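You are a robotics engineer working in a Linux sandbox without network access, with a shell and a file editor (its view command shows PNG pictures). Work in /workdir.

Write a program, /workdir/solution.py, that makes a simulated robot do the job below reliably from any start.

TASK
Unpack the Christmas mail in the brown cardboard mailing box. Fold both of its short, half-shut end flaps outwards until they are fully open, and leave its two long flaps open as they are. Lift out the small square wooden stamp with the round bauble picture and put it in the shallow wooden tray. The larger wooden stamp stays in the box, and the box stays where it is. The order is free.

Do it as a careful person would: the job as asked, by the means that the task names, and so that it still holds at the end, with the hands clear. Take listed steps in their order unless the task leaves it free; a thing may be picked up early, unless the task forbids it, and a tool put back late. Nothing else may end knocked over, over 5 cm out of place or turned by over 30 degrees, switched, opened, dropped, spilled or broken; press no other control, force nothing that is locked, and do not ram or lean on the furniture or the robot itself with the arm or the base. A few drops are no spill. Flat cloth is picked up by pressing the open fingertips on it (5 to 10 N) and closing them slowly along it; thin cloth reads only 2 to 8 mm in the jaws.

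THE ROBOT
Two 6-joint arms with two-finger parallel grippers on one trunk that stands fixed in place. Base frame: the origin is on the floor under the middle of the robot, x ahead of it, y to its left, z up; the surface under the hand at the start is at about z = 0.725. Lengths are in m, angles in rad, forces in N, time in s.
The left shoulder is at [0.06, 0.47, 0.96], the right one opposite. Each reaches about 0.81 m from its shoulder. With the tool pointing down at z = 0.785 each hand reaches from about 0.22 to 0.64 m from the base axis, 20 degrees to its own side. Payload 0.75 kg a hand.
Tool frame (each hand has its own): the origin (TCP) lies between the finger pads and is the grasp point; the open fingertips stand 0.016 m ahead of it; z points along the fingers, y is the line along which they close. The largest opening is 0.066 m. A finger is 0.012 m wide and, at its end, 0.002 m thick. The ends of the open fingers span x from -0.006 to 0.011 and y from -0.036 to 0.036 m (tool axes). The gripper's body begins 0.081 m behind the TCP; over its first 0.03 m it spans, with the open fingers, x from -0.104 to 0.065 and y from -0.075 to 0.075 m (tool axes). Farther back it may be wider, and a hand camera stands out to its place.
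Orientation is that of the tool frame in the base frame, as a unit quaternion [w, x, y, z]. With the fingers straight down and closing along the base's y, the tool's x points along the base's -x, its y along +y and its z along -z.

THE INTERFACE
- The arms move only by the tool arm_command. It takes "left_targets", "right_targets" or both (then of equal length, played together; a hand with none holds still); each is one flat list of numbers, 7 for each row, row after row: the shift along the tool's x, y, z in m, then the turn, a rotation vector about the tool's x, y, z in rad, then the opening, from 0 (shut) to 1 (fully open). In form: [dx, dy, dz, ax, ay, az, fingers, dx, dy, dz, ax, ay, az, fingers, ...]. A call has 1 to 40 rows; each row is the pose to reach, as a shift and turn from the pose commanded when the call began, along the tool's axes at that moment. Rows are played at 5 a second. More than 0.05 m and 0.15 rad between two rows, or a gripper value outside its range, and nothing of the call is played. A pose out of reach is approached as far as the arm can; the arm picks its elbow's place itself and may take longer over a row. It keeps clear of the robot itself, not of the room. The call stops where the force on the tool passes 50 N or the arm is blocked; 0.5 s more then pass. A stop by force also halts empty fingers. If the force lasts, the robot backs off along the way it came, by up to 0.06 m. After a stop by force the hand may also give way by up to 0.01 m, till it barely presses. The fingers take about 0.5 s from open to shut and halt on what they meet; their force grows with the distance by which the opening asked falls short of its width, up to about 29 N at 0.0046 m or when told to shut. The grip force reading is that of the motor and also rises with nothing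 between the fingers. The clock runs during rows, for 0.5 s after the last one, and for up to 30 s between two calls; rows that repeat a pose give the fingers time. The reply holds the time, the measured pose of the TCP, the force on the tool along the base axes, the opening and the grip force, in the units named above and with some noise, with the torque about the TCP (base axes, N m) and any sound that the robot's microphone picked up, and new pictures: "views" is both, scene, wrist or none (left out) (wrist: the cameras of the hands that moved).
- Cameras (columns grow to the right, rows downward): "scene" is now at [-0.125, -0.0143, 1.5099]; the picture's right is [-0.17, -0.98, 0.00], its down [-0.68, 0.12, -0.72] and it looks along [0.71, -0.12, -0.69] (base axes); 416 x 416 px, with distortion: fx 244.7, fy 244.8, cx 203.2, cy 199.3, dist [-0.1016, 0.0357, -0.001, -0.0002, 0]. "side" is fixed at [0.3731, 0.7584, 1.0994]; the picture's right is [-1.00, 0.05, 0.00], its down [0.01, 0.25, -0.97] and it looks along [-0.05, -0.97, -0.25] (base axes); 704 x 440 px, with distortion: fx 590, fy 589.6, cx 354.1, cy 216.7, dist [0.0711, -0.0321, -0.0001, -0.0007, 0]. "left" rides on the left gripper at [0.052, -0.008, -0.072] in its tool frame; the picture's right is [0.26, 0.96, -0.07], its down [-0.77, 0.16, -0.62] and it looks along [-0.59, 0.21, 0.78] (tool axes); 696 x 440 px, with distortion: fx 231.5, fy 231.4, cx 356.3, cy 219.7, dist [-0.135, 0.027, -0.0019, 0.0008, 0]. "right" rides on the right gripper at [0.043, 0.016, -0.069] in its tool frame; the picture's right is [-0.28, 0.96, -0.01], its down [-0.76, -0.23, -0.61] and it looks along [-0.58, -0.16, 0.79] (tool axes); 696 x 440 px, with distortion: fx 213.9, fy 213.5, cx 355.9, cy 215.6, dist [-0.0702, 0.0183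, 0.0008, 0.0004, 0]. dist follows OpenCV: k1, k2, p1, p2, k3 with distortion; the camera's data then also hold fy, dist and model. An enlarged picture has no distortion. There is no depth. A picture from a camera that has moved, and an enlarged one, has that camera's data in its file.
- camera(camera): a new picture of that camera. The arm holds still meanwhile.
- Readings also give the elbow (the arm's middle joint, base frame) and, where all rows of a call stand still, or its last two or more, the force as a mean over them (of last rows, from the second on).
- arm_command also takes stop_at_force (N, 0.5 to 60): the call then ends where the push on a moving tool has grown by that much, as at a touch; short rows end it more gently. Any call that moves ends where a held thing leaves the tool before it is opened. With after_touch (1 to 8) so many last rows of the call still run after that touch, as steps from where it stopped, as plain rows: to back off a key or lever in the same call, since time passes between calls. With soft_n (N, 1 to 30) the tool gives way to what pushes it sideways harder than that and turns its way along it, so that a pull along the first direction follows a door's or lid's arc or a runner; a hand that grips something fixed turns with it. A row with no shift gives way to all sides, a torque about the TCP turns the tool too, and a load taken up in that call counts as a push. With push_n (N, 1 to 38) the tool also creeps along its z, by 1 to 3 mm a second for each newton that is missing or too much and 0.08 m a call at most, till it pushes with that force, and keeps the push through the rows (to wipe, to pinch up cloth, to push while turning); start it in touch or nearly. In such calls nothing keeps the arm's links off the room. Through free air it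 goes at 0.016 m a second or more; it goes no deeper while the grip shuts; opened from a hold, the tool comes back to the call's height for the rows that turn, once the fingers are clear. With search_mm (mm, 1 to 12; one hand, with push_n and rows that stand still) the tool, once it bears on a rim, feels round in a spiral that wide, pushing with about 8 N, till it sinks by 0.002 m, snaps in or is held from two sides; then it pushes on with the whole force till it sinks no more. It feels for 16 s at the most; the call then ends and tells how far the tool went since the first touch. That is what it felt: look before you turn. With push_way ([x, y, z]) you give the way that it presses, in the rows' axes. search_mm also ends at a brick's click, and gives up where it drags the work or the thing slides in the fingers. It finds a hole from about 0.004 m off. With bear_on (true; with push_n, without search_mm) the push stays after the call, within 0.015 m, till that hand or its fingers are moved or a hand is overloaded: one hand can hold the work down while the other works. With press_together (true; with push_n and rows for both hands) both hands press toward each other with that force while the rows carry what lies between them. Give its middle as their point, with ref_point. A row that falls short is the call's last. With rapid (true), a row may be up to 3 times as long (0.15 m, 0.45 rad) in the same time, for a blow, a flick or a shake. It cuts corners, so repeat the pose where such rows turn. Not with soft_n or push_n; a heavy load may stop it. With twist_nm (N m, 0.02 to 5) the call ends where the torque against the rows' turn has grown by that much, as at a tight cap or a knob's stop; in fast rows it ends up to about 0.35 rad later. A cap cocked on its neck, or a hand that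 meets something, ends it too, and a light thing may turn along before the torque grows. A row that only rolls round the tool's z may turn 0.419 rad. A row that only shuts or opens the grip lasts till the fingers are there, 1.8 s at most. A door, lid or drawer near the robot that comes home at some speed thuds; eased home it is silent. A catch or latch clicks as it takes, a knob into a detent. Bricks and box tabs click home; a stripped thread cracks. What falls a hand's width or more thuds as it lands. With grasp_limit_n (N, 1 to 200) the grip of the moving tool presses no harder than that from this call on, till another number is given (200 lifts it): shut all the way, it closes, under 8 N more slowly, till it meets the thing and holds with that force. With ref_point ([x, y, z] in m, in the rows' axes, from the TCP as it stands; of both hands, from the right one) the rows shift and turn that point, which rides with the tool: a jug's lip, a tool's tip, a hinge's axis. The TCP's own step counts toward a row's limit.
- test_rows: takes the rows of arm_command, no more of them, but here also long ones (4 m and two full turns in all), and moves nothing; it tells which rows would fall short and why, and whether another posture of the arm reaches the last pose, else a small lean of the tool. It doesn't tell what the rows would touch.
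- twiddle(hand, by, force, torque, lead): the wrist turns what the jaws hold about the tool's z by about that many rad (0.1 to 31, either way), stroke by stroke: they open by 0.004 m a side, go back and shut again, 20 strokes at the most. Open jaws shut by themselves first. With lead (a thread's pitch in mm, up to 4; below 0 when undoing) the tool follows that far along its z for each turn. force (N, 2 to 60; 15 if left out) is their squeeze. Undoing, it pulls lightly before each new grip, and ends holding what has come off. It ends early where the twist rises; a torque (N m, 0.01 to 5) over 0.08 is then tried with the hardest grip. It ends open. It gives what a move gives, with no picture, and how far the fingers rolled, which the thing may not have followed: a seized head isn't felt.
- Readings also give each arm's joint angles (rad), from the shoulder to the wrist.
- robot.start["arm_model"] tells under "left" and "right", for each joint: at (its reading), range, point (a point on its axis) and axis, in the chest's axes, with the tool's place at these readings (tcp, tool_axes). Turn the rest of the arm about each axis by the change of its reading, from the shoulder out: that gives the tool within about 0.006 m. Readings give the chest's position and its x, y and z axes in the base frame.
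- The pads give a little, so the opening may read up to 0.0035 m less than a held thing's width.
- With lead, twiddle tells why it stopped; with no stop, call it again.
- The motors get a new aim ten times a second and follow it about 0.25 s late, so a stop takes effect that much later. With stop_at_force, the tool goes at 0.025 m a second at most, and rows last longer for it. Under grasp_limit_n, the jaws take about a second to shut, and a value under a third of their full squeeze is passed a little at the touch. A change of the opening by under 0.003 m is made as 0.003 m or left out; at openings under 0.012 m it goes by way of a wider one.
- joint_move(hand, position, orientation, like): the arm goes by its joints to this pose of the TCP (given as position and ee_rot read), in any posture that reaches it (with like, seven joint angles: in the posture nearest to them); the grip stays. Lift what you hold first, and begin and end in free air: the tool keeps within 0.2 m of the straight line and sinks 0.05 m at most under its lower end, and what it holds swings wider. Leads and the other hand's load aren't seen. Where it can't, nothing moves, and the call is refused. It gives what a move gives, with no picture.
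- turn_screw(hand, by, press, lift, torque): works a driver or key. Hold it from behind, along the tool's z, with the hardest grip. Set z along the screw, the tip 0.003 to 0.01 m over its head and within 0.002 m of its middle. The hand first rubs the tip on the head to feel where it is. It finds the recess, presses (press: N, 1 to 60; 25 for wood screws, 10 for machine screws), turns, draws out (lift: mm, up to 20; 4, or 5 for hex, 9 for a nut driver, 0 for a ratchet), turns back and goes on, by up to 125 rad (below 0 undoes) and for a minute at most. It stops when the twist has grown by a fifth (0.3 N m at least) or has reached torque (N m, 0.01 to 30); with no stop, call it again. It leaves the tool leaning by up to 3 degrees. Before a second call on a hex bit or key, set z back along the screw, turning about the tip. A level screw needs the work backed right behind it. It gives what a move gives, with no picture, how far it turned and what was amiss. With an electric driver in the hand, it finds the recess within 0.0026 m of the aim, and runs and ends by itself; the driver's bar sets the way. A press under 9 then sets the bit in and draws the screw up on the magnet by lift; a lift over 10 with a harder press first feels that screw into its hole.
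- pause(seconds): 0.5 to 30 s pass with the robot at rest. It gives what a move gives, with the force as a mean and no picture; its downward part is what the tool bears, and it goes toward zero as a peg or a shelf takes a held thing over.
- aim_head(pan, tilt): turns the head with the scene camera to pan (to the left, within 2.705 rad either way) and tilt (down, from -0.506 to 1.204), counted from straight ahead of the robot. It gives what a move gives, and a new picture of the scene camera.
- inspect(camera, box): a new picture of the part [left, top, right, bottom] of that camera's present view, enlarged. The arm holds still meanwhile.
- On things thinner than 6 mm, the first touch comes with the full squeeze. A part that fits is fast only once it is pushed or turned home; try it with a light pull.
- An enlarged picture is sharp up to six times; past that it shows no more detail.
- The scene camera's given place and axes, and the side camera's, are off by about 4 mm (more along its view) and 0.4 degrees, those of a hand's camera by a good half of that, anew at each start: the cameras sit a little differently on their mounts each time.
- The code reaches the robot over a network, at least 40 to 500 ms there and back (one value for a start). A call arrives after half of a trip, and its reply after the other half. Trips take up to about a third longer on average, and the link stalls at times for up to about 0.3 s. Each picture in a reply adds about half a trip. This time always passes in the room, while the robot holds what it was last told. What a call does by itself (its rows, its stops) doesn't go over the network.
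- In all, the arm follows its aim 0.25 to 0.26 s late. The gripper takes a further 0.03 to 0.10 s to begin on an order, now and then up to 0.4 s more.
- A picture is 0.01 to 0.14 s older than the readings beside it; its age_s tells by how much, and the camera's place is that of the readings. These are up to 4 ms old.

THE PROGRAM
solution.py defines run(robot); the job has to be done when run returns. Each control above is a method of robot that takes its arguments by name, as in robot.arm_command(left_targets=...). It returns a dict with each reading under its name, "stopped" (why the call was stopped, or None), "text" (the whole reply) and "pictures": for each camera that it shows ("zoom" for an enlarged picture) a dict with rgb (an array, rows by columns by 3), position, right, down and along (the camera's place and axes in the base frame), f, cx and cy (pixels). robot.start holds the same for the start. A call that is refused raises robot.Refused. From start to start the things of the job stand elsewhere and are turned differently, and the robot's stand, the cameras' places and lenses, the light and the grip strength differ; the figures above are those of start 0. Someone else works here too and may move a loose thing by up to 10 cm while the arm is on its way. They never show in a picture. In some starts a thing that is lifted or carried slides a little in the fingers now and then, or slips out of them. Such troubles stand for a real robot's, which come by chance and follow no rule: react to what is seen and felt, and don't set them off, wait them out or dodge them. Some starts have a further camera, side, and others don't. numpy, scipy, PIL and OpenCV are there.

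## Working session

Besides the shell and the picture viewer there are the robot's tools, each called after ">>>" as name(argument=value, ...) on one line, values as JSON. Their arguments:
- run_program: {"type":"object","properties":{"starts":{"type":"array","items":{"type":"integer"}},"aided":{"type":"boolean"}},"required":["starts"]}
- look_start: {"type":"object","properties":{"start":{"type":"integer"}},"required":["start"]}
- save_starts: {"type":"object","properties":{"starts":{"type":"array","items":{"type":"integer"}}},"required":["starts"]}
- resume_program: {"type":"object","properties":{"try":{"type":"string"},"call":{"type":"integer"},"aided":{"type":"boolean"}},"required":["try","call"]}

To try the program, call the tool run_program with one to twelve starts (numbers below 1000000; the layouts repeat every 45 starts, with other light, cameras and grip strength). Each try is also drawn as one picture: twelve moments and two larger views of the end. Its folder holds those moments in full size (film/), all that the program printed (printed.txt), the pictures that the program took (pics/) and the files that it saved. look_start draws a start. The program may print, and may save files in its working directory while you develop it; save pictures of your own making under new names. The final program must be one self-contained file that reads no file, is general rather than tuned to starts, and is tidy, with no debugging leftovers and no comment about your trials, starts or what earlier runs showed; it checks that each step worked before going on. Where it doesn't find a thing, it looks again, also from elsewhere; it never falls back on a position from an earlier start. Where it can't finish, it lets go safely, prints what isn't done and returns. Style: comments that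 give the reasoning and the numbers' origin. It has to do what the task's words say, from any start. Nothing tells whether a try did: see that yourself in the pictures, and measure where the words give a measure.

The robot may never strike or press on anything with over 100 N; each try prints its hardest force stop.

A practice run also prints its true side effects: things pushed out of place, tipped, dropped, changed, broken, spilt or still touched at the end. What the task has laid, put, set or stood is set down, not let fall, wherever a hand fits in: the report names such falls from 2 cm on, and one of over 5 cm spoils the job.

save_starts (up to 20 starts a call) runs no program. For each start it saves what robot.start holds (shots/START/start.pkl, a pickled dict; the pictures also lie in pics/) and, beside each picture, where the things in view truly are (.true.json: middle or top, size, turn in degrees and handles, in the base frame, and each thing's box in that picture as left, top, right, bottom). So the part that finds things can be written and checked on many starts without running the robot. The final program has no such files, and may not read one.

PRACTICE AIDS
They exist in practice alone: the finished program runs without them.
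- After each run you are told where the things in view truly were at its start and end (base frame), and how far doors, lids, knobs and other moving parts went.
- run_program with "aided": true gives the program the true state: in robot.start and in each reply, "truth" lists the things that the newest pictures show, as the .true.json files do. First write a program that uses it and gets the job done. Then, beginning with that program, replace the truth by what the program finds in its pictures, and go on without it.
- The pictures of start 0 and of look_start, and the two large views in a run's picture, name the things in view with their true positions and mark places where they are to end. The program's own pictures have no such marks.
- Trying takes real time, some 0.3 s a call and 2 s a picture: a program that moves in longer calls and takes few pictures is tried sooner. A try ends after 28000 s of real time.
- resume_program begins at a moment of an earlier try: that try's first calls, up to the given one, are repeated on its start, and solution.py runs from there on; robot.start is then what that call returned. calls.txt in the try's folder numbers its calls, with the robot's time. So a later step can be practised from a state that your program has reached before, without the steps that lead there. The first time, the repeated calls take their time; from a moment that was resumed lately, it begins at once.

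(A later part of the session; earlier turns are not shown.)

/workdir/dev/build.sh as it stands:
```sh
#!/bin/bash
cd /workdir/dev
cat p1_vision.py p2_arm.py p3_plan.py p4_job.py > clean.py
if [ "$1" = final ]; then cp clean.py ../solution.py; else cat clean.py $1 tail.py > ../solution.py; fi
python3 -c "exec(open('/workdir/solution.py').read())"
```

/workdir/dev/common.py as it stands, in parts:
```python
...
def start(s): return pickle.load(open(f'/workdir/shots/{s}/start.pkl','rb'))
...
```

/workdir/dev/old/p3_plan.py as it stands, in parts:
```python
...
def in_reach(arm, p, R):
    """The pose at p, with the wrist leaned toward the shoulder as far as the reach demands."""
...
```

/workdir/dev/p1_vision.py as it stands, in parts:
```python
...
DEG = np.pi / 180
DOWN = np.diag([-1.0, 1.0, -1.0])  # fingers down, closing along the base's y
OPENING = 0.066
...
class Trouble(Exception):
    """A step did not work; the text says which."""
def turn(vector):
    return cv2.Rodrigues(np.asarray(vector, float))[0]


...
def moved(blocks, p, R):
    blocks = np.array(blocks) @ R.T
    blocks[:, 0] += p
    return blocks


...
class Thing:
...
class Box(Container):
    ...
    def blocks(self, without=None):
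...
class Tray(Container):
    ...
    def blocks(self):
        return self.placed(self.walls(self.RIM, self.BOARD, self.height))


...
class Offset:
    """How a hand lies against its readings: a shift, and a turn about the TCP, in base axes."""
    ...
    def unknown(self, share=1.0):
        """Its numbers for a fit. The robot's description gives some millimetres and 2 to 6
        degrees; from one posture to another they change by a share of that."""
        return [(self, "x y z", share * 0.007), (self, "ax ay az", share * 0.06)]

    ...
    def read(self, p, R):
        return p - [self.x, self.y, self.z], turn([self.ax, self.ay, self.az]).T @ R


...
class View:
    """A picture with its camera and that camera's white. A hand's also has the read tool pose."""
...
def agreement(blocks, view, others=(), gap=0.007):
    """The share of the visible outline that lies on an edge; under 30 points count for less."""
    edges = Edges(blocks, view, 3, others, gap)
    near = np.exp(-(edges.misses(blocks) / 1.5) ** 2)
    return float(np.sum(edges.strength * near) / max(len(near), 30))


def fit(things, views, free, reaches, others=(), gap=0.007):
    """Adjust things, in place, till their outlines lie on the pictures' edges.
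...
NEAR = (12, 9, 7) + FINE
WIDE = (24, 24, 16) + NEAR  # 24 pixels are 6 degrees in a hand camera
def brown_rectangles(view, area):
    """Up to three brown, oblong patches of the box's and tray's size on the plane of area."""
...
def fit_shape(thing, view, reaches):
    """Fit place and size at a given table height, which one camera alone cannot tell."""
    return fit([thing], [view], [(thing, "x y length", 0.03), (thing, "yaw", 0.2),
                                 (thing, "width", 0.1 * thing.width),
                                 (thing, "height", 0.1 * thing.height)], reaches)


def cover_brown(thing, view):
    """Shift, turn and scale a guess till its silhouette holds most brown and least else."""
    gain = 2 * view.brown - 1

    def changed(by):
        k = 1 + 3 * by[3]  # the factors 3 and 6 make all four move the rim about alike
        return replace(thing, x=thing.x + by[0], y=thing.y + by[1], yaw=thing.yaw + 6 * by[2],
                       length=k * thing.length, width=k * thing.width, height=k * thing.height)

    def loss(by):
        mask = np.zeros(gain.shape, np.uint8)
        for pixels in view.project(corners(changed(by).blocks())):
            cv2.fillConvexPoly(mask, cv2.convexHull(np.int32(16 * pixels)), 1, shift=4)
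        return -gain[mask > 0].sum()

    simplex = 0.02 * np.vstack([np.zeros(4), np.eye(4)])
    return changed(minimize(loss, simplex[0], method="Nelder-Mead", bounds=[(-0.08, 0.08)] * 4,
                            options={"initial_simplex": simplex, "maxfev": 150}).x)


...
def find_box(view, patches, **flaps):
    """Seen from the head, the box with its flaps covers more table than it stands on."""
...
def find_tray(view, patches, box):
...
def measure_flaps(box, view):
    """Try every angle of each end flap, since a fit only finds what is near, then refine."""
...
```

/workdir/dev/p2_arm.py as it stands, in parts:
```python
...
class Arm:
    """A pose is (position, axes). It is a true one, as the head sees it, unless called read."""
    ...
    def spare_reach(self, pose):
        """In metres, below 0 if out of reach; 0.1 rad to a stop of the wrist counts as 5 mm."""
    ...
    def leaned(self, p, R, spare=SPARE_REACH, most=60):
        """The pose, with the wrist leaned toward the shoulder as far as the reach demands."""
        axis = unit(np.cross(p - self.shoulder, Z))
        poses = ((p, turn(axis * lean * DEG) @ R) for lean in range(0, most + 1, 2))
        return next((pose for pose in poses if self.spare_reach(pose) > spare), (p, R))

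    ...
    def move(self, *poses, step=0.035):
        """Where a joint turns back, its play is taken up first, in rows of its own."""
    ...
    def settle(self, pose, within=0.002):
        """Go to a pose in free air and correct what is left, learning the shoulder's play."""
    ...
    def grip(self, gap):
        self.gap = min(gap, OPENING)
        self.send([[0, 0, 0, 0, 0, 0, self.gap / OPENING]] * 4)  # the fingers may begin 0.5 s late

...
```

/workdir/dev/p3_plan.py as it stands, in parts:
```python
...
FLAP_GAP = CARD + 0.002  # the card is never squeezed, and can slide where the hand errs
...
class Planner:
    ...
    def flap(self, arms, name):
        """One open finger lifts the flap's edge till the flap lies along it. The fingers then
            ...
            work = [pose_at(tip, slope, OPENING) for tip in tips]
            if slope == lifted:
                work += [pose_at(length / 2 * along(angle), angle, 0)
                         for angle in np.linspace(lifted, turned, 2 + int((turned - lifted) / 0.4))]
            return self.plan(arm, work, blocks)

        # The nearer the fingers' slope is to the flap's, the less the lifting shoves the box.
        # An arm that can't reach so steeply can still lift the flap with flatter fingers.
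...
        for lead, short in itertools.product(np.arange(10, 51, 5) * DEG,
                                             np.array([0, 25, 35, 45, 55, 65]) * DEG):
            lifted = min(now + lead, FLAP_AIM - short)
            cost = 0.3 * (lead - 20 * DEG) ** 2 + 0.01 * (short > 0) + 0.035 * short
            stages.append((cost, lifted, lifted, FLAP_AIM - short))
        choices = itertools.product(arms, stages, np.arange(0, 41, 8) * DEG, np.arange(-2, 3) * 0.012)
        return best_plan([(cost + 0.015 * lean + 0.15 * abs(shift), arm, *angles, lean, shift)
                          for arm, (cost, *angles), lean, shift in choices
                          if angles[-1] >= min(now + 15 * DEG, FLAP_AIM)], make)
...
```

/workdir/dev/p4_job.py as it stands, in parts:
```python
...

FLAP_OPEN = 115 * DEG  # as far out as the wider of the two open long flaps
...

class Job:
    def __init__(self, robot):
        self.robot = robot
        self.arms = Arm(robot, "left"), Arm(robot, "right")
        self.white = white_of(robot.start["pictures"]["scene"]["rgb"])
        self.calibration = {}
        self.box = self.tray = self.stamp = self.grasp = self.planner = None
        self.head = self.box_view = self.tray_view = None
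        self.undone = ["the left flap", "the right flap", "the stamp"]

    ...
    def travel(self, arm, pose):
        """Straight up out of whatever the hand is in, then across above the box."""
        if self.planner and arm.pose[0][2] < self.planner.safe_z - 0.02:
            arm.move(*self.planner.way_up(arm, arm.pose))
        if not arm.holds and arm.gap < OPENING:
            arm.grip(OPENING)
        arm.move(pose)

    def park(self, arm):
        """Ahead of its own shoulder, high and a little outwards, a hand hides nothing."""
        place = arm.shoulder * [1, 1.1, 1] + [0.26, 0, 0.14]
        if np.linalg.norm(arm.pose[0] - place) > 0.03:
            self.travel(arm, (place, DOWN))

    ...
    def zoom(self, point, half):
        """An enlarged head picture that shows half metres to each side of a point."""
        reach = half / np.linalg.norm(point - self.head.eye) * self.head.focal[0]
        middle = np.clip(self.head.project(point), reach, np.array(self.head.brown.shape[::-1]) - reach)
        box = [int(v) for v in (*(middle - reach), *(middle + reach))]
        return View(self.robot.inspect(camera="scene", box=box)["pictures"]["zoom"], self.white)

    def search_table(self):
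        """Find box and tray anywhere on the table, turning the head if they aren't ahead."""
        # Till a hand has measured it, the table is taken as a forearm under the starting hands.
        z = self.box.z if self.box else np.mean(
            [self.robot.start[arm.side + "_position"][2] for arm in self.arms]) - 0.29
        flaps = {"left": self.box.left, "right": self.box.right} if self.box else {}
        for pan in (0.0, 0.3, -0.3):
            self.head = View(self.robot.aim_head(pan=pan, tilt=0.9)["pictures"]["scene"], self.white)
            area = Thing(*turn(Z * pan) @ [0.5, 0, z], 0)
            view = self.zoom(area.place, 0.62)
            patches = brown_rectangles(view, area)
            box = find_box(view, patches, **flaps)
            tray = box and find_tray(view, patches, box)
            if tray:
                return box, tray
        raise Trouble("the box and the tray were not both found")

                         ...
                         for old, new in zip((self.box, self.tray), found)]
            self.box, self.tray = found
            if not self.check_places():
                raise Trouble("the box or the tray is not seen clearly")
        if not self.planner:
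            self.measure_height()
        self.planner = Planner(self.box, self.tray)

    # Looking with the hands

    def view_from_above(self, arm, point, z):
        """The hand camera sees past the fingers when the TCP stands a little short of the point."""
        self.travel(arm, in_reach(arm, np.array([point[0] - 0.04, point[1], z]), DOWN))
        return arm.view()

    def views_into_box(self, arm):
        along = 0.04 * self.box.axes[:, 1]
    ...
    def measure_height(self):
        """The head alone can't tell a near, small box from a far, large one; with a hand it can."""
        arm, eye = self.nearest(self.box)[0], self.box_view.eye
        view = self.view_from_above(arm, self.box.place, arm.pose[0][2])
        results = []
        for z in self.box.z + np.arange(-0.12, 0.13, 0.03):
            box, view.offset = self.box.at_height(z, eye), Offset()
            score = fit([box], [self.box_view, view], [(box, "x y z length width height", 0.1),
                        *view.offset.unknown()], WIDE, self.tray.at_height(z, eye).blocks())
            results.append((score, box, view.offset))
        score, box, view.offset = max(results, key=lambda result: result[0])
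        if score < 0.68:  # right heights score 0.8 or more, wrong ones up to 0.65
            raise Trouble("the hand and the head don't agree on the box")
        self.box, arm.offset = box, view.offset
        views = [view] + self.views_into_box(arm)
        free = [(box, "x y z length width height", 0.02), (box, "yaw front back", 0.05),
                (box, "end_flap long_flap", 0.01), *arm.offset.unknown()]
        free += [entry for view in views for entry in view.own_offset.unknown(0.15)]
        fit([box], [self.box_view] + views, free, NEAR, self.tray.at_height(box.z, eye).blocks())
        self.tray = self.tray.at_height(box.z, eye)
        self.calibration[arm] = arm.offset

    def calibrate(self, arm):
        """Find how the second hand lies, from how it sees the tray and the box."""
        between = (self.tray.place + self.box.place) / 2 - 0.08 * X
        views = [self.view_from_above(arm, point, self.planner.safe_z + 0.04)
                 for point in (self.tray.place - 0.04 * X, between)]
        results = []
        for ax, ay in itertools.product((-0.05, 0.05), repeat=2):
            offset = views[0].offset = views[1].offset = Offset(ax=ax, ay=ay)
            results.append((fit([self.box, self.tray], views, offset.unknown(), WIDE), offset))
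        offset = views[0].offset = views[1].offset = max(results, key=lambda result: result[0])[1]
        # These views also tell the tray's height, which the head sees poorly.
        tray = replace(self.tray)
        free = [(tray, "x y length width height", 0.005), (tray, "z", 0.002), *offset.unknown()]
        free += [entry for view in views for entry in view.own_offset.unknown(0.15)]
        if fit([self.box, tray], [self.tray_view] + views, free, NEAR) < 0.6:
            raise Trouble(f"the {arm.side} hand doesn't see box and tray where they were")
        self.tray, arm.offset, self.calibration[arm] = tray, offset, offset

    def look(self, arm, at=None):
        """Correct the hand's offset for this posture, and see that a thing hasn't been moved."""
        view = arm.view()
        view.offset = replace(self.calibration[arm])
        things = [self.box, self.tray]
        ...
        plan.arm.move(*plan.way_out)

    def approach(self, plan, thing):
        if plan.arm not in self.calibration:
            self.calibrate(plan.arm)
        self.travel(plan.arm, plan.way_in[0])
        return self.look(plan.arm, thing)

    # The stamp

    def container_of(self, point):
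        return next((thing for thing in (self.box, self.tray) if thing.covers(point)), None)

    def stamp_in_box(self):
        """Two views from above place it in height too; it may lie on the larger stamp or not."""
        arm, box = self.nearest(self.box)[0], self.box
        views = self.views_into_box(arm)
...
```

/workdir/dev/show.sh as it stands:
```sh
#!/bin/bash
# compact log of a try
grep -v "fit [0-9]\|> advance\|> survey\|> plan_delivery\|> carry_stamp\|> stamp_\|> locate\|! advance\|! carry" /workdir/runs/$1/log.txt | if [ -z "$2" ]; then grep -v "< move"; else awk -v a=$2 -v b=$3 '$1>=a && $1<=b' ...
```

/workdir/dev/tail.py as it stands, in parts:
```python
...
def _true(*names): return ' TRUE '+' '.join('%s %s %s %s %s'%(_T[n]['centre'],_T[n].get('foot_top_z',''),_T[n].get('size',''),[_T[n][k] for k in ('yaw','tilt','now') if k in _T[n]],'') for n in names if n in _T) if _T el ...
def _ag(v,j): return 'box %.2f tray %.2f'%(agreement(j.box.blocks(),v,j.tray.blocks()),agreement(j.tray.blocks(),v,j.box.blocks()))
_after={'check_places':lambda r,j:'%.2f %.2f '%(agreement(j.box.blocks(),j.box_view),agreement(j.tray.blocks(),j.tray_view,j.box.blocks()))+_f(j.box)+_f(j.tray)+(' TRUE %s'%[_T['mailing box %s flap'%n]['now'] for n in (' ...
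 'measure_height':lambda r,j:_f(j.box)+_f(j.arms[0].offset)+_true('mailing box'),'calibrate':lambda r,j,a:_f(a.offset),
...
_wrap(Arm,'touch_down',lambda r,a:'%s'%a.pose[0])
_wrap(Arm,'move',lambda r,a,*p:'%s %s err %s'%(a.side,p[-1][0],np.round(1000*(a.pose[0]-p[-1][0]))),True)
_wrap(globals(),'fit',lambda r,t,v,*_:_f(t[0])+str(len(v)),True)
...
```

```bash
cd /workdir/dev && python3 - <<'E'
s=open('p3_plan.py').read()
s=s.replace("""        stages = [(0.065, slope * DEG, 60 * DEG, 60 * DEG) for slope in (40, 25, 10)]
""","""        stages = [(0.12 - 0.05 * lifted, slope * DEG, lifted, lifted)
                  for slope in (40, 25, 10) for lifted in (60 * DEG, 50 * DEG)]
""")
open('p3_plan.py','w').write(s)

s=open('p4_job.py').read()
s=s.replace("FLAP_OPEN = 115 * DEG  # as far out as the wider of the two open long flaps","FLAP_OPEN = 114 * DEG  # as far out as the wider of the two open long flaps")
s=s.replace("ROUNDS = 10  # five do the job: two flaps, two carries and the last look; the rest are retries","ROUNDS = 12  # three or four for the flaps, two carries and the last look; the rest are retries")
a=s.index('    def search_table'); b=s.index('    # Looking with the hands')
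s=s[:a]+'''    def search_table(self, pan):
        """Find box and tray anywhere on the part of the table that the head is turned to."""
        # Till a hand has measured it, the table is taken as a forearm under the starting hands.
        z = self.box.z if self.box else np.mean(
            [self.robot.start[arm.side + "_position"][2] for arm in self.arms]) - 0.29
        flaps = {"left": self.box.left, "right": self.box.right} if self.box else {}
        self.head = View(self.robot.aim_head(pan=pan, tilt=0.9)["pictures"]["scene"], self.white)
        area = Thing(*turn(Z * pan) @ [0.5, 0, z], 0)
        view = self.zoom(area.place, 0.62)
        patches = brown_rectangles(view, area)
        box = find_box(view, patches, **flaps)
        tray = box and find_tray(view, patches, box)
        if tray and self.planner:  # they were moved, and keep the sizes already measured
            box, tray = (replace(old, x=new.x, y=new.y, yaw=new.yaw)
                         for old, new in ((self.box, box), (self.tray, tray)))
        return tray and self.confirm(box, tray)

    def confirm(self, box, tray):
        """Fit both in closer pictures, measure the flaps, and keep the result if it is good."""
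        box, tray = replace(box), replace(tray)
        box_view, tray_view = (self.zoom(thing.place + 0.03 * Z, 0.28) for thing in (box, tray))
        if not self.planner:
            fit_shape(box, box_view, NEAR)
            fit_shape(tray, tray_view, NEAR)
        for reaches in (NEAR, WIDE):
            fit_place(box, box_view, reaches, tray)
            # Right fits score 0.83 or more; a box that is some centimetres off, up to 0.7.
            if measure_flaps(box, box_view) > 0.75 and fit_place(tray, tray_view, reaches, box) > 0.7:
                self.box, self.tray, self.box_view, self.tray_view = box, tray, box_view, tray_view
                return True
        return False

    def survey(self):
        """With the hands out of the way, see where box and tray now are and how the flaps stand."""
        for arm in self.arms:
            self.park(arm)
        known = self.planner and self.confirm(self.box, self.tray)
        if not known and not any(self.search_table(pan) for pan in (0.0, 0.3, -0.3)):
            raise Trouble("the box and the tray were not both found")
        if not self.planner:
            self.measure_height()
        self.planner = Planner(self.box, self.tray)

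'''+s[b:]
s=s.replace("self.travel(arm, in_reach(arm, np.array([point[0] - 0.04, point[1], z]), DOWN))","self.travel(arm, arm.leaned(np.array([point[0] - 0.04, point[1], z]), DOWN))")
a=s.index('        results = []\n        for ax, ay in'); b=s.index('    # The stamp')
s=s[:a]+'''        results = []
        for z, ax, ay in itertools.product((-0.01, 0.01), (-0.04, 0.04), (-0.04, 0.04)):
            tray, offset = replace(self.tray), Offset(z=z, ax=ax, ay=ay)
            free = offset.unknown(2)
            for view in views:
                view.offset, view.own_offset = offset, Offset()
                free += view.own_offset.unknown(0.15)
            fit([self.box, tray], views, free, WIDE)
            # These views also tell the tray's height, which the head sees poorly.
            free += [(tray, "x y length width height", 0.005), (tray, "z", 0.002)]
            score = fit([self.box, tray], [self.tray_view] + views, free, NEAR)
            results.append((score, tray, offset))
        score, tray, offset = max(results, key=lambda result: result[0])
        if score < 0.58:  # right fits score 0.65 or more, most wrong ones up to 0.5
            raise Trouble(f"the {arm.side} hand doesn't see box and tray where they were")
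        self.tray, arm.offset, self.calibration[arm] = tray, offset, offset

    def look(self, arm, at):
        """Correct the hand's offset for this posture, and see that a thing hasn't been moved."""
        view, things, results = arm.view(), [self.box, self.tray], []
        for share, reaches in ((0.3, NEAR), (0.5, WIDE)):
            view.offset = replace(self.calibration[arm])
            results.append((fit(things, [view], view.offset.unknown(share), reaches), view.offset))
        view.offset = max(results, key=lambda result: result[0])[1]
        in_place = not at or agreement(at.blocks(), view, things[isinstance(at, Box)].blocks()) > 0.6
        # After one doubt the head has looked again, and it is the better judge.
        self.doubted = not in_place and not self.doubted
        if self.doubted:
            raise Trouble(f"the {type(at).__name__.lower()} may no longer be where it was")
        arm.offset = view.offset
        return view

    def approach(self, plan, thing):
        if plan.arm not in self.calibration:
            self.calibrate(plan.arm)
        self.travel(plan.arm, plan.way_in[0])
        self.look(plan.arm, thing)
        if any(plan.arm.spare_reach(pose) < -0.005 for pose in plan.work):
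            raise Trouble(f"the {plan.arm.side} hand lies otherwise than was planned for")

    # The flaps

    def open_flap(self, name):
        plan = self.planner.flap(self.arms, name)
        if not plan:
            raise Trouble(f"no hand gets at the {name} flap")
        arm, lifting, turning = plan.arm, plan.work[:4], plan.work[4:]
        self.approach(plan, self.box)
        arm.move(*plan.way_in[1:])
        arm.settle(plan.way_in[-1], 0.003)
        for pose in lifting:  # a call for each, so that no error adds up
            arm.move(pose, step=0.008)
        if turning:
            arm.settle(turning[0], 0.003)
            try:
                arm.grip(FLAP_GAP)
                for pose in turning[1:]:
                    arm.move(pose, step=0.01)
            finally:
                arm.grip(OPENING)
        arm.move(*plan.way_out)

'''+s[b:]
s=s.replace("""        self.undone = ["the left flap",""","""        self.doubted = False
        self.undone = ["the left flap",""")
open('p4_job.py','w').write(s)

s=open('p1_vision.py').read()
s=s.replace('''def cover_brown(''','''def fit_place(thing, view, reaches, other):
    return fit([thing], [view], [(thing, "x y", 0.02), (thing, "yaw", 0.1)], reaches, other.blocks())


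def cover_brown(''')
open('p1_vision.py','w').write(s)

s=open('tail.py').read()
s=s.replace("'check_places':lambda r,j:","'confirm':lambda r,j,*_:'' if not r else ").replace("'check_places'","'confirm'")
s=s.replace("""(' TRUE %s'%[_T['mailing box %s flap'%n]['now'] for n in ('left','right')] if _T else '')""","""(' TRUE %s %s %s'%([_T['mailing box %s flap'%n]['now'] for n in ('left','right')],_T['mailing box']['centre'],_T['mailing box']['yaw']) if _T else '')""")
s=s.replace("""'%s %s err %s'%(a.side,p[-1][0],np.round(1000*(a.pose[0]-p[-1][0])))""","""'%s %s err %s'%(a.side,p[-1][0],np.round(1000*(a.pose[0]-p[-1][0])))+_bx()""")
s=s.replace("def _ag(","""def _bx(): return ' %s %s'%([_T['mailing box %s flap'%n]['now'] for n in ('left','right')],[_T['mailing box'][k] for k in ('centre','yaw','tilt')]) if _T else ''
def _ag(""")
open('tail.py','w').write(s)
E
cat > x_pics.py <<'E'

_mv=Arm.move
def _m(s,*p,**k):
    _mv(s,*p,**k)
    if k.get('step',1)<0.02 and not s.holds: s.robot.camera(camera='scene')
Arm.move=_m
def _stop(s,*a): s.undone=[]
Job.carry_stamp=_stop; Job.locate_stamp=lambda s: setattr(s,'stamp',s.box)
E
./build.sh x_pics.py
```

```text
(no output)
```

>>> run_program(starts=[104,110,0,11], aided=true)

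```text
start 104: the program ran to its end; ended at 222 s after 93 calls; force stops 0; side effects: none; picture: runs/013_start104/film.png
truly, at the start (base frame, m): mailing box left flap middle [0.504, 0.254, 0.891], turned to 30.0 degrees (shut 0.0, open 112.0); mailing box right flap middle [0.551, -0.031, 0.891], turned to 30.0 degrees (shut 0.0, open 106.0); bauble stamp middle [0.528, 0.112, 0.851], turned -81.0 degrees; wooden stamp tray top [0.485, -0.284, 0.813], turned 114.0 degrees; mailing box front flap middle [0.452, 0.099, 0.908], turned to 116.0 degrees (shut 0.0, open 116.0); star stamp middle [0.397, -0.225, 0.826], turned 119.0 degrees; postal scale tare button middle [0.563, 0.813, 0.827], slid to -0.0 (shut 0.0, open 0.002); mailing box middle [0.528, 0.112, 0.844], turned -81.0 degrees; gingerbread stamp middle [0.528, 0.112, 0.824], turned -81.0 degrees; mailing box back flap middle [0.595, 0.123, 0.911], turned to 99.0 degrees (shut 0.0, open 99.0); tree stamp middle [0.443, -0.315, 0.826], turned 110.0 degrees; wooden stamp tray middle [0.485, -0.284, 0.822], turned 114.0 degrees; postal scale middle [0.65, 0.878, 0.817], turned -86.0 degrees
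truly, at the end (base frame, m): mailing box left flap middle [0.509, 0.293, 0.903], turned to 115.0 degrees (shut 0.0, open 112.0); mailing box right flap middle [0.561, -0.067, 0.902], turned to 118.7 degrees (shut 0.0, open 106.0); bauble stamp middle [0.534, 0.114, 0.851], turned -82.0 degrees; wooden stamp tray top [0.485, -0.284, 0.813], turned 114.0 degrees; snowflake stamp middle [0.485, -0.408, 0.826], turned 108.0 degrees; tree stamp middle [0.443, -0.315, 0.826], turned 110.0 degrees; wooden stamp tray middle [0.485, -0.284, 0.822], turned 114.0 degrees; star stamp middle [0.397, -0.225, 0.826], turned 119.0 degrees
truly, parts that move: mailing box left flap turns from 0 (shut) to 112 (open) degrees: 30 at the start, 30 to 115 on the way, 115 at the end; mailing box right flap turns from 0 (shut) to 106 (open) degrees: 30 at the start, 29.9 to 118.7 on the way, 118.7 at the end; mailing box front flap turns from 0 (shut) to 116 (open) degrees: 116 at the start, 116 to 116 on the way, 116 at the end; postal scale tare button slides from 0 (shut) to 2 (open) mm: -0 at the start, -0 to -0 on the way, -0 at the end; mailing box back flap turns from 0 (shut) to 99 (open) degrees: 99 at the start, 99 to 99 on the way, 99 at the end
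Done: both end flaps are open and the bauble stamp lies in the tray.

start 110: the program ran to its end; ended at 220 s after 93 calls; force stops 0; side effects: none; picture: runs/013_start110/film.png
truly, at the start (base frame, m): mailing box left flap middle [0.524, 0.226, 0.873], turned to 30.0 degrees (shut 0.0, open 112.0); mailing box right flap middle [0.498, -0.081, 0.873], turned to 30.0 degrees (shut 0.0, open 106.0); bauble stamp middle [0.511, 0.073, 0.827], turned -95.0 degrees; wooden stamp tray top [0.398, -0.291, 0.792], turned 77.0 degrees; star stamp middle [0.363, -0.198, 0.805], turned 82.0 degrees; mailing box front flap middle [0.429, 0.08, 0.891], turned to 116.0 degrees (shut 0.0, open 116.0); tree stamp middle [0.347, -0.29, 0.805], turned 73.0 degrees; wooden stamp tray middle [0.398, -0.291, 0.801], turned 77.0 degrees; mailing box back flap middle [0.583, 0.067, 0.894], turned to 99.0 degrees (shut 0.0, open 99.0); mailing box middle [0.511, 0.073, 0.823], turned -95.0 degrees; gingerbread stamp middle [0.511, 0.073, 0.802], turned -95.0 degrees; snowflake stamp middle [0.325, -0.38, 0.805], turned 70.0 degrees; postal scale tare button middle [0.657, 0.756, 0.806], slid to -0.0 (shut 0.0, open 0.002)
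truly, at the end (base frame, m): mailing box left flap middle [0.525, 0.253, 0.885], turned to 116.5 degrees (shut 0.0, open 112.0); mailing box right flap middle [0.489, -0.134, 0.885], turned to 117.3 degrees (shut 0.0, open 106.0); bauble stamp middle [0.51, 0.066, 0.827], turned -95.0 degrees; wooden stamp tray top [0.398, -0.291, 0.792], turned 77.0 degrees; snowflake stamp middle [0.325, -0.38, 0.805], turned 70.0 degrees; ink mixing tile middle [0.519, -0.612, 0.789], turned -58.0 degrees; tree stamp middle [0.347, -0.29, 0.805], turned 73.0 degrees; wooden stamp tray middle [0.398, -0.291, 0.801], turned 77.0 degrees
truly, parts that move: mailing box left flap turns from 0 (shut) to 112 (open) degrees: 30 at the start, 30 to 116.5 on the way, 116.5 at the end; mailing box right flap turns from 0 (shut) to 106 (open) degrees: 30 at the start, 29.9 to 117.4 on the way, 117.3 at the end; mailing box front flap turns from 0 (shut) to 116 (open) degrees: 116 at the start, 116 to 116.1 on the way, 116.1 at the end; mailing box back flap turns from 0 (shut) to 99 (open) degrees: 99 at the start, 99 to 99 on the way, 99 at the end; postal scale tare button slides from 0 (shut) to 2 (open) mm: -0 at the start, -0 to -0 on the way, -0 at the end
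Done: both end flaps are open and the bauble stamp lies in the tray.

start 0: the program ran to its end; ended at 198 s after 98 calls; force stops 0; side effects: none; picture: runs/013_start0/film.png
truly, at the start (base frame, m): mailing box left flap middle [0.465, 0.206, 0.804], turned to 30.0 degrees (shut 0.0, open 112.0); mailing box right flap middle [0.444, -0.055, 0.804], turned to 30.0 degrees (shut 0.0, open 106.0); bauble stamp middle [0.454, 0.075, 0.764], turned -95.0 degrees; wooden stamp tray top [0.433, -0.26, 0.731], turned 89.0 degrees; mailing box front flap middle [0.385, 0.081, 0.819], turned to 116.0 degrees (shut 0.0, open 116.0); star stamp middle [0.381, -0.189, 0.743], turned 94.0 degrees; tree stamp middle [0.384, -0.268, 0.743], turned 85.0 degrees; mailing box back flap middle [0.516, 0.07, 0.822], turned to 99.0 degrees (shut 0.0, open 99.0); wooden stamp tray middle [0.433, -0.26, 0.739], turned 89.0 degrees; snowflake stamp middle [0.382, -0.348, 0.743], turned 82.0 degrees; mailing box middle [0.454, 0.075, 0.759], turned -95.0 degrees; gingerbread stamp middle [0.454, 0.075, 0.74], turned -95.0 degrees
truly, at the end (base frame, m): mailing box left flap middle [0.469, 0.243, 0.813], turned to 120.5 degrees (shut 0.0, open 112.0); mailing box right flap middle [0.444, -0.088, 0.814], turned to 118.9 degrees (shut 0.0, open 106.0); bauble stamp middle [0.457, 0.077, 0.764], turned -94.0 degrees; wooden stamp tray top [0.433, -0.26, 0.731], turned 89.0 degrees; snowflake stamp middle [0.382, -0.348, 0.743], turned 82.0 degrees; ink mixing tile middle [0.462, -0.574, 0.728], turned -104.0 degrees; tree stamp middle [0.384, -0.268, 0.743], turned 85.0 degrees; wooden stamp tray middle [0.433, -0.26, 0.739], turned 89.0 degrees
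truly, parts that move: mailing box left flap turns from 0 (shut) to 112 (open) degrees: 30 at the start, 30 to 120.5 on the way, 120.5 at the end; mailing box right flap turns from 0 (shut) to 106 (open) degrees: 30 at the start, 29.9 to 118.9 on the way, 118.9 at the end; mailing box front flap turns from 0 (shut) to 116 (open) degrees: 116 at the start, 116 to 116.2 on the way, 116.2 at the end; mailing box back flap turns from 0 (shut) to 99 (open) degrees: 99 at the start, 99 to 99 on the way, 99 at the end
Done: both end flaps are open and the bauble stamp lies in the tray.

start 11: the program ran to its end; ended at 249 s after 120 calls; force stops 0; side effects: none; picture: runs/013_start11/film.png
truly, at the start (base frame, m): mailing box left flap middle [0.497, 0.342, 0.773], turned to 30.0 degrees (shut 0.0, open 112.0); mailing box right flap middle [0.51, 0.093, 0.773], turned to 30.0 degrees (shut 0.0, open 106.0); bauble stamp middle [0.504, 0.217, 0.733], turned -87.0 degrees; wooden stamp tray top [0.469, -0.083, 0.705], turned 16.0 degrees; mailing box front flap middle [0.438, 0.214, 0.788], turned to 116.0 degrees (shut 0.0, open 116.0); mailing box back flap middle [0.562, 0.221, 0.79], turned to 99.0 degrees (shut 0.0, open 99.0); mailing box middle [0.504, 0.217, 0.731], turned -87.0 degrees; snowflake stamp middle [0.367, -0.066, 0.715], turned 10.0 degrees; gingerbread stamp middle [0.504, 0.217, 0.713], turned -87.0 degrees; tree stamp middle [0.448, -0.042, 0.715], turned 12.0 degrees; wooden stamp tray middle [0.469, -0.083, 0.712], turned 16.0 degrees; star stamp middle [0.527, -0.015, 0.715], turned 21.0 degrees; white wrapping paper middle [0.726, 0.26, 0.718]; large cellophane bag middle [0.742, 0.238, 0.716]; paper gift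 bag middle [0.738, 0.258, 0.711]
truly, at the end (base frame, m): mailing box left flap middle [0.502, 0.358, 0.783], turned to 116.9 degrees (shut 0.0, open 112.0); mailing box right flap middle [0.522, 0.045, 0.783], turned to 116.6 degrees (shut 0.0, open 106.0); bauble stamp middle [0.512, 0.19, 0.733], turned -86.0 degrees; wooden stamp tray top [0.469, -0.083, 0.705], turned 16.0 degrees
truly, parts that move: mailing box left flap turns from 0 (shut) to 112 (open) degrees: 30 at the start, 30 to 116.9 on the way, 116.9 at the end; mailing box right flap turns from 0 (shut) to 106 (open) degrees: 30 at the start, 30 to 116.6 on the way, 116.6 at the end; mailing box front flap turns from 0 (shut) to 116 (open) degrees: 116 at the start, 116 to 116 on the way, 116 at the end; mailing box back flap turns from 0 (shut) to 99 (open) degrees: 99 at the start, 99 to 99 on the way, 99 at the end
Done: both end flaps are open and the bauble stamp lies in the tray.
```

```bash
cd /workdir/dev && ./show.sh 013_start11 15 125 | grep -v "^ *[0-9]* > " | sed 's/tray(.*) TRUE/ TRUE/; s/< move //; s/ [0-9]*s$//' | cut -c1-150
```

```text
 15 < measure_height box(0.501 0.211 0.698 y2.8 0.293 0.111 0.065 L30 R30 F116 B98)off(-6 -3 2|-1.0 -0.6 2.6) TRUE [0.504, 0.217, 0.731] [0.699, 0.763
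 15 < flap plan(left 0.0200 [0.498 0.312 0.8 ] z[-0.031 0.636 -0.771] [])
 16 left [0.498 0.312 0.875] err [ 0. -2. -0.] [30.0, 30.0] [[0.504, 0.217, 0.731], -87.0, 0]
 18 < look . off(-7 -5 1|-1.2 -2.3 1.5)box 0.92 tray 0.00
 19 left [0.498 0.312 0.835] err [-0. -0. 2.] [30.0, 30.0] [[0.504, 0.217, 0.731], -87.0, 0]
 20 left [0.498 0.312 0.835] err [-0. 1. -2.] [30.0, 30.0] [[0.504, 0.217, 0.731], -87.0, 0]
 22 left [0.498 0.312 0.8 ] err [-1. -1. 2.] [30.0, 30.0] [[0.504, 0.217, 0.731], -87.0, 0]
 24 left [0.496 0.342 0.804] err [ 1. -1. -2.] [30.0, 30.0] [[0.504, 0.217, 0.731], -87.0, 0]
 26 left [0.496 0.346 0.811] err [-0. -0. -1.] [34.1, 30.0] [[0.503, 0.218, 0.731], -87.0, 0]
 28 left [0.496 0.352 0.817] err [ 1. -0. -1.] [43.0, 30.0] [[0.504, 0.22, 0.731], -87.0, 0]
 29 left [0.497 0.331 0.791] err [0. 1. 1.] [43.0, 30.0] [[0.504, 0.22, 0.731], -87.0, 0]
 30 < grip left width 0.0058 at [0.496 0.332 0.793]
 32 left [0.496 0.342 0.798] err [ 1. -1. 3.] [56.4, 30.0] [[0.504, 0.222, 0.731], -87.0, 0]
 34 left [0.496 0.354 0.8 ] err [ 1. -1. 1.] [77.1, 30.0] [[0.507, 0.22, 0.731], -87.0, 0]
 36 left [0.495 0.367 0.799] err [0. 0. 1.] [96.6, 30.0] [[0.507, 0.221, 0.731], -87.0, 0]
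 38 left [0.494 0.379 0.793] err [-1. -0. -3.] [116.8, 30.0] [[0.508, 0.223, 0.731], -87.0, 0]
 39 < grip left width 0.0659 at [0.493 0.38 0.789]
 40 left [0.494 0.379 0.875] err [-1. -0. 2.] [116.8, 30.0] [[0.508, 0.223, 0.731], -87.0, 0]
 41 left [0.32 0.517 1.1 ] err [-3. 3. 1.] [116.8, 30.0] [[0.508, 0.223, 0.731], -87.0, 0]
 43 < confirm True 0.92 0.94 box(0.505 0.217 0.698 y2.9 0.293 0.111 0.065 L119 R29 F116 B98) TRUE [116.8, 30.0] [0.508, 0.223, 0.731] -87.0
 43 < flap plan(left -0.0216 [0.5 0.113 0.798] z[ 0.029 -0.581 -0.813] [])
 44 left [0.5 0.113 0.875] err [ -2. 4. -12.] [116.8, 30.0] [[0.508, 0.223, 0.731], -87.0, 0]
 46 < look . off(-5 -3 -0|-0.1 0.6 3.1)box 0.81 tray 0.84
 47 left [0.5 0.113 0.833] err [ 1. -2. 3.] [116.8, 30.0] [[0.508, 0.223, 0.731], -87.0, 0]
 48 left [0.5 0.113 0.833] err [ 1. 0. -2.] [116.8, 30.0] [[0.508, 0.223, 0.731], -87.0, 0]
 50 left [0.5 0.113 0.798] err [-3. -0. 0.] [116.8, 30.0] [[0.508, 0.223, 0.731], -87.0, 0]
 52 left [0.502 0.085 0.801] err [ 1. 1. -2.] [116.8, 30.0] [[0.508, 0.223, 0.731], -87.0, 0]
 54 left [0.502 0.079 0.81 ] err [-0. -0. -1.] [116.8, 41.3] [[0.507, 0.221, 0.731], -87.0, 0]
 56 left [0.502 0.071 0.817] err [1. 1. 1.] [116.8, 54.2] [[0.507, 0.219, 0.731], -87.0, 0]
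 57 left [0.501 0.094 0.793] err [-0. -4. 2.] [116.8, 54.3] [[0.507, 0.219, 0.731], -87.0, 0]
 58 left [0.501 0.094 0.793] err [ 1. 1. -0.] [116.8, 54.3] [[0.507, 0.219, 0.731], -87.0, 0]
 59 < grip left width 0.0058 at [0.502 0.095 0.792]
 61 left [0.501 0.087 0.797] err [-1. 1. -1.] [116.8, 58.5] [[0.506, 0.216, 0.731], -87.0, 0]
 63 left [0.502 0.078 0.8 ] err [ 1. 1. -0.] [116.8, 69.1] [[0.506, 0.214, 0.731], -87.0, 0]
 64 < grip left width 0.0659 at [0.502 0.077 0.799]
 65 left [0.502 0.078 0.875] err [-1. 1. -2.] [116.8, 69.1] [[0.506, 0.214, 0.731], -87.0, 0]
 66 left [0.32 0.517 1.1 ] err [-5. 1. 2.] [116.8, 69.1] [[0.506, 0.214, 0.731], -87.0, 0]
 68 < confirm True 0.90 0.93 box(0.503 0.208 0.698 y3.1 0.293 0.111 0.065 L120 R71 F116 B98) TRUE [116.8, 69.1] [0.506, 0.214, 0.731] -87.0
 68 < flap plan(left -0.0116 [0.507 0.063 0.802] z[ 0.405 0.039 -0.913] [])
 69 left [0.507 0.063 0.875] err [ -4. 3. -12.] [116.8, 69.1] [[0.506, 0.214, 0.731], -87.0, 0]
 71 < look . off(-7 -4 1|-1.7 0.3 2.3)box 0.90 tray 0.81
 72 left [0.507 0.063 0.837] err [ 0. -2. -1.] [116.8, 69.1] [[0.506, 0.214, 0.731], -87.0, 0]
 73 left [0.507 0.063 0.837] err [ 1. -1. 2.] [116.8, 69.1] [[0.506, 0.214, 0.731], -87.0, 0]
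 75 left [0.507 0.063 0.802] err [-1. 1. 1.] [116.8, 69.1] [[0.506, 0.214, 0.731], -87.0, 0]
 77 left [0.508 0.045 0.802] err [ 1. 1. -1.] [116.9, 69.2] [[0.507, 0.212, 0.731], -87.0, 0]
 79 left [0.508 0.037 0.804] err [-1. -0. -1.] [116.9, 69.9] [[0.507, 0.203, 0.731], -87.0, 0]
 81 left [0.509 0.029 0.805] err [0. 0. 0.] [116.9, 70.5] [[0.508, 0.196, 0.731], -87.0, 0]
 82 left [0.507 0.062 0.8 ] err [-0. -1. 0.] [116.9, 70.6] [[0.508, 0.195, 0.731], -87.0, 0]
 83 < grip left width 0.0045 at [0.506 0.061 0.801]
 85 left [0.507 0.056 0.799] err [ 1. -0. -1.] [116.9, 91.9] [[0.509, 0.208, 0.731], -87.0, 0]
 86 < grip left width 0.0659 at [0.508 0.054 0.798]
 87 left [0.507 0.056 0.875] err [-1. 1. -2.] [116.9, 91.9] [[0.509, 0.208, 0.731], -87.0, 0]
 88 left [0.32 0.517 1.1 ] err [-7. -0. 3.] [116.9, 91.9] [[0.509, 0.208, 0.731], -87.0, 0]
 90 < confirm True 0.84 0.93 box(0.506 0.202 0.698 y2.7 0.293 0.111 0.065 L119 R92 F116 B98) TRUE [116.9, 91.9] [0.509, 0.208, 0.731] -87.0
 90 < flap plan(right 0.0140 [0.499 0.036 0.793] z[ 0.258 0.371 -0.892] [])
 91 right [ 0.384 -0.087 0.915] err [ 0. -2. 0.] [116.9, 91.9] [[0.509, 0.208, 0.731], -87.0, 0]
 94 right [0.365 0.057 0.915] err [ 0. -2. -1.] [116.9, 91.9] [[0.509, 0.208, 0.731], -87.0, 0]
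 96 < calibrate off(-9 -2 11|2.1 1.8 -1.7)
 97 right [0.499 0.036 0.875] err [0. 3. 0.] [116.9, 91.9] [[0.509, 0.208, 0.731], -87.0, 0]
 99 < look . off(-8 -7 10|2.0 1.5 -1.5)box 0.86 tray 0.79
100 right [0.499 0.036 0.828] err [-1. -1. -1.] [116.9, 91.9] [[0.509, 0.208, 0.731], -87.0, 0]
101 right [0.499 0.036 0.828] err [ 1. 1. -1.] [116.9, 91.9] [[0.509, 0.208, 0.731], -87.0, 0]
103 right [0.499 0.036 0.793] err [-0. -0. -0.] [116.9, 91.9] [[0.509, 0.208, 0.731], -87.0, 0]
105 right [0.5 0.025 0.794] err [-3. -1. -9.] [116.9, 93.0] [[0.509, 0.204, 0.731], -87.0, 0]
107 right [0.5 0.017 0.793] err [ 0. -0. 1.] [116.9, 94.9] [[0.509, 0.2, 0.731], -87.0, 0]
109 right [0.501 0.009 0.79 ] err [0. 2. 2.] [116.9, 101.3] [[0.509, 0.199, 0.731], -87.0, 0]
110 right [0.499 0.042 0.797] err [ 4. -2. 5.] [116.9, 102.6] [[0.51, 0.199, 0.731], -87.0, 0]
111 right [0.499 0.042 0.797] err [-2. 1. 2.] [116.9, 102.6] [[0.51, 0.199, 0.731], -87.0, 0]
112 < grip right width 0.0048 at [0.497 0.043 0.798]
114 right [0.5 0.034 0.793] err [-0. 1. 4.] [116.9, 116.6] [[0.512, 0.201, 0.732], -86.0, 0]
115 < grip right width 0.0659 at [0.5 0.034 0.8 ]
116 right [0.5 0.034 0.875] err [ 0. -0. -1.] [116.9, 116.6] [[0.512, 0.201, 0.731], -86.0, 0]
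117 right [ 0.32 -0.517 1.1 ] err [-4. -2. 3.] [116.9, 116.6] [[0.512, 0.201, 0.731], -86.0, 0]
119 < confirm True 0.88 0.91 box(0.509 0.195 0.698 y3.3 0.293 0.111 0.065 L120 R117 F116 B98) TRUE [116.9, 116.6] [0.512, 0.201, 0.731] -86.0
120 < locate_stamp box(0.509 0.195 0.698 y3.3 0.293 0.111 0.065 L120 R117 F116 B98) TRUE [0.512, 0.19, 0.733] [0.723, 0.744] [0.041, 0.041, 0.021] [-8
```

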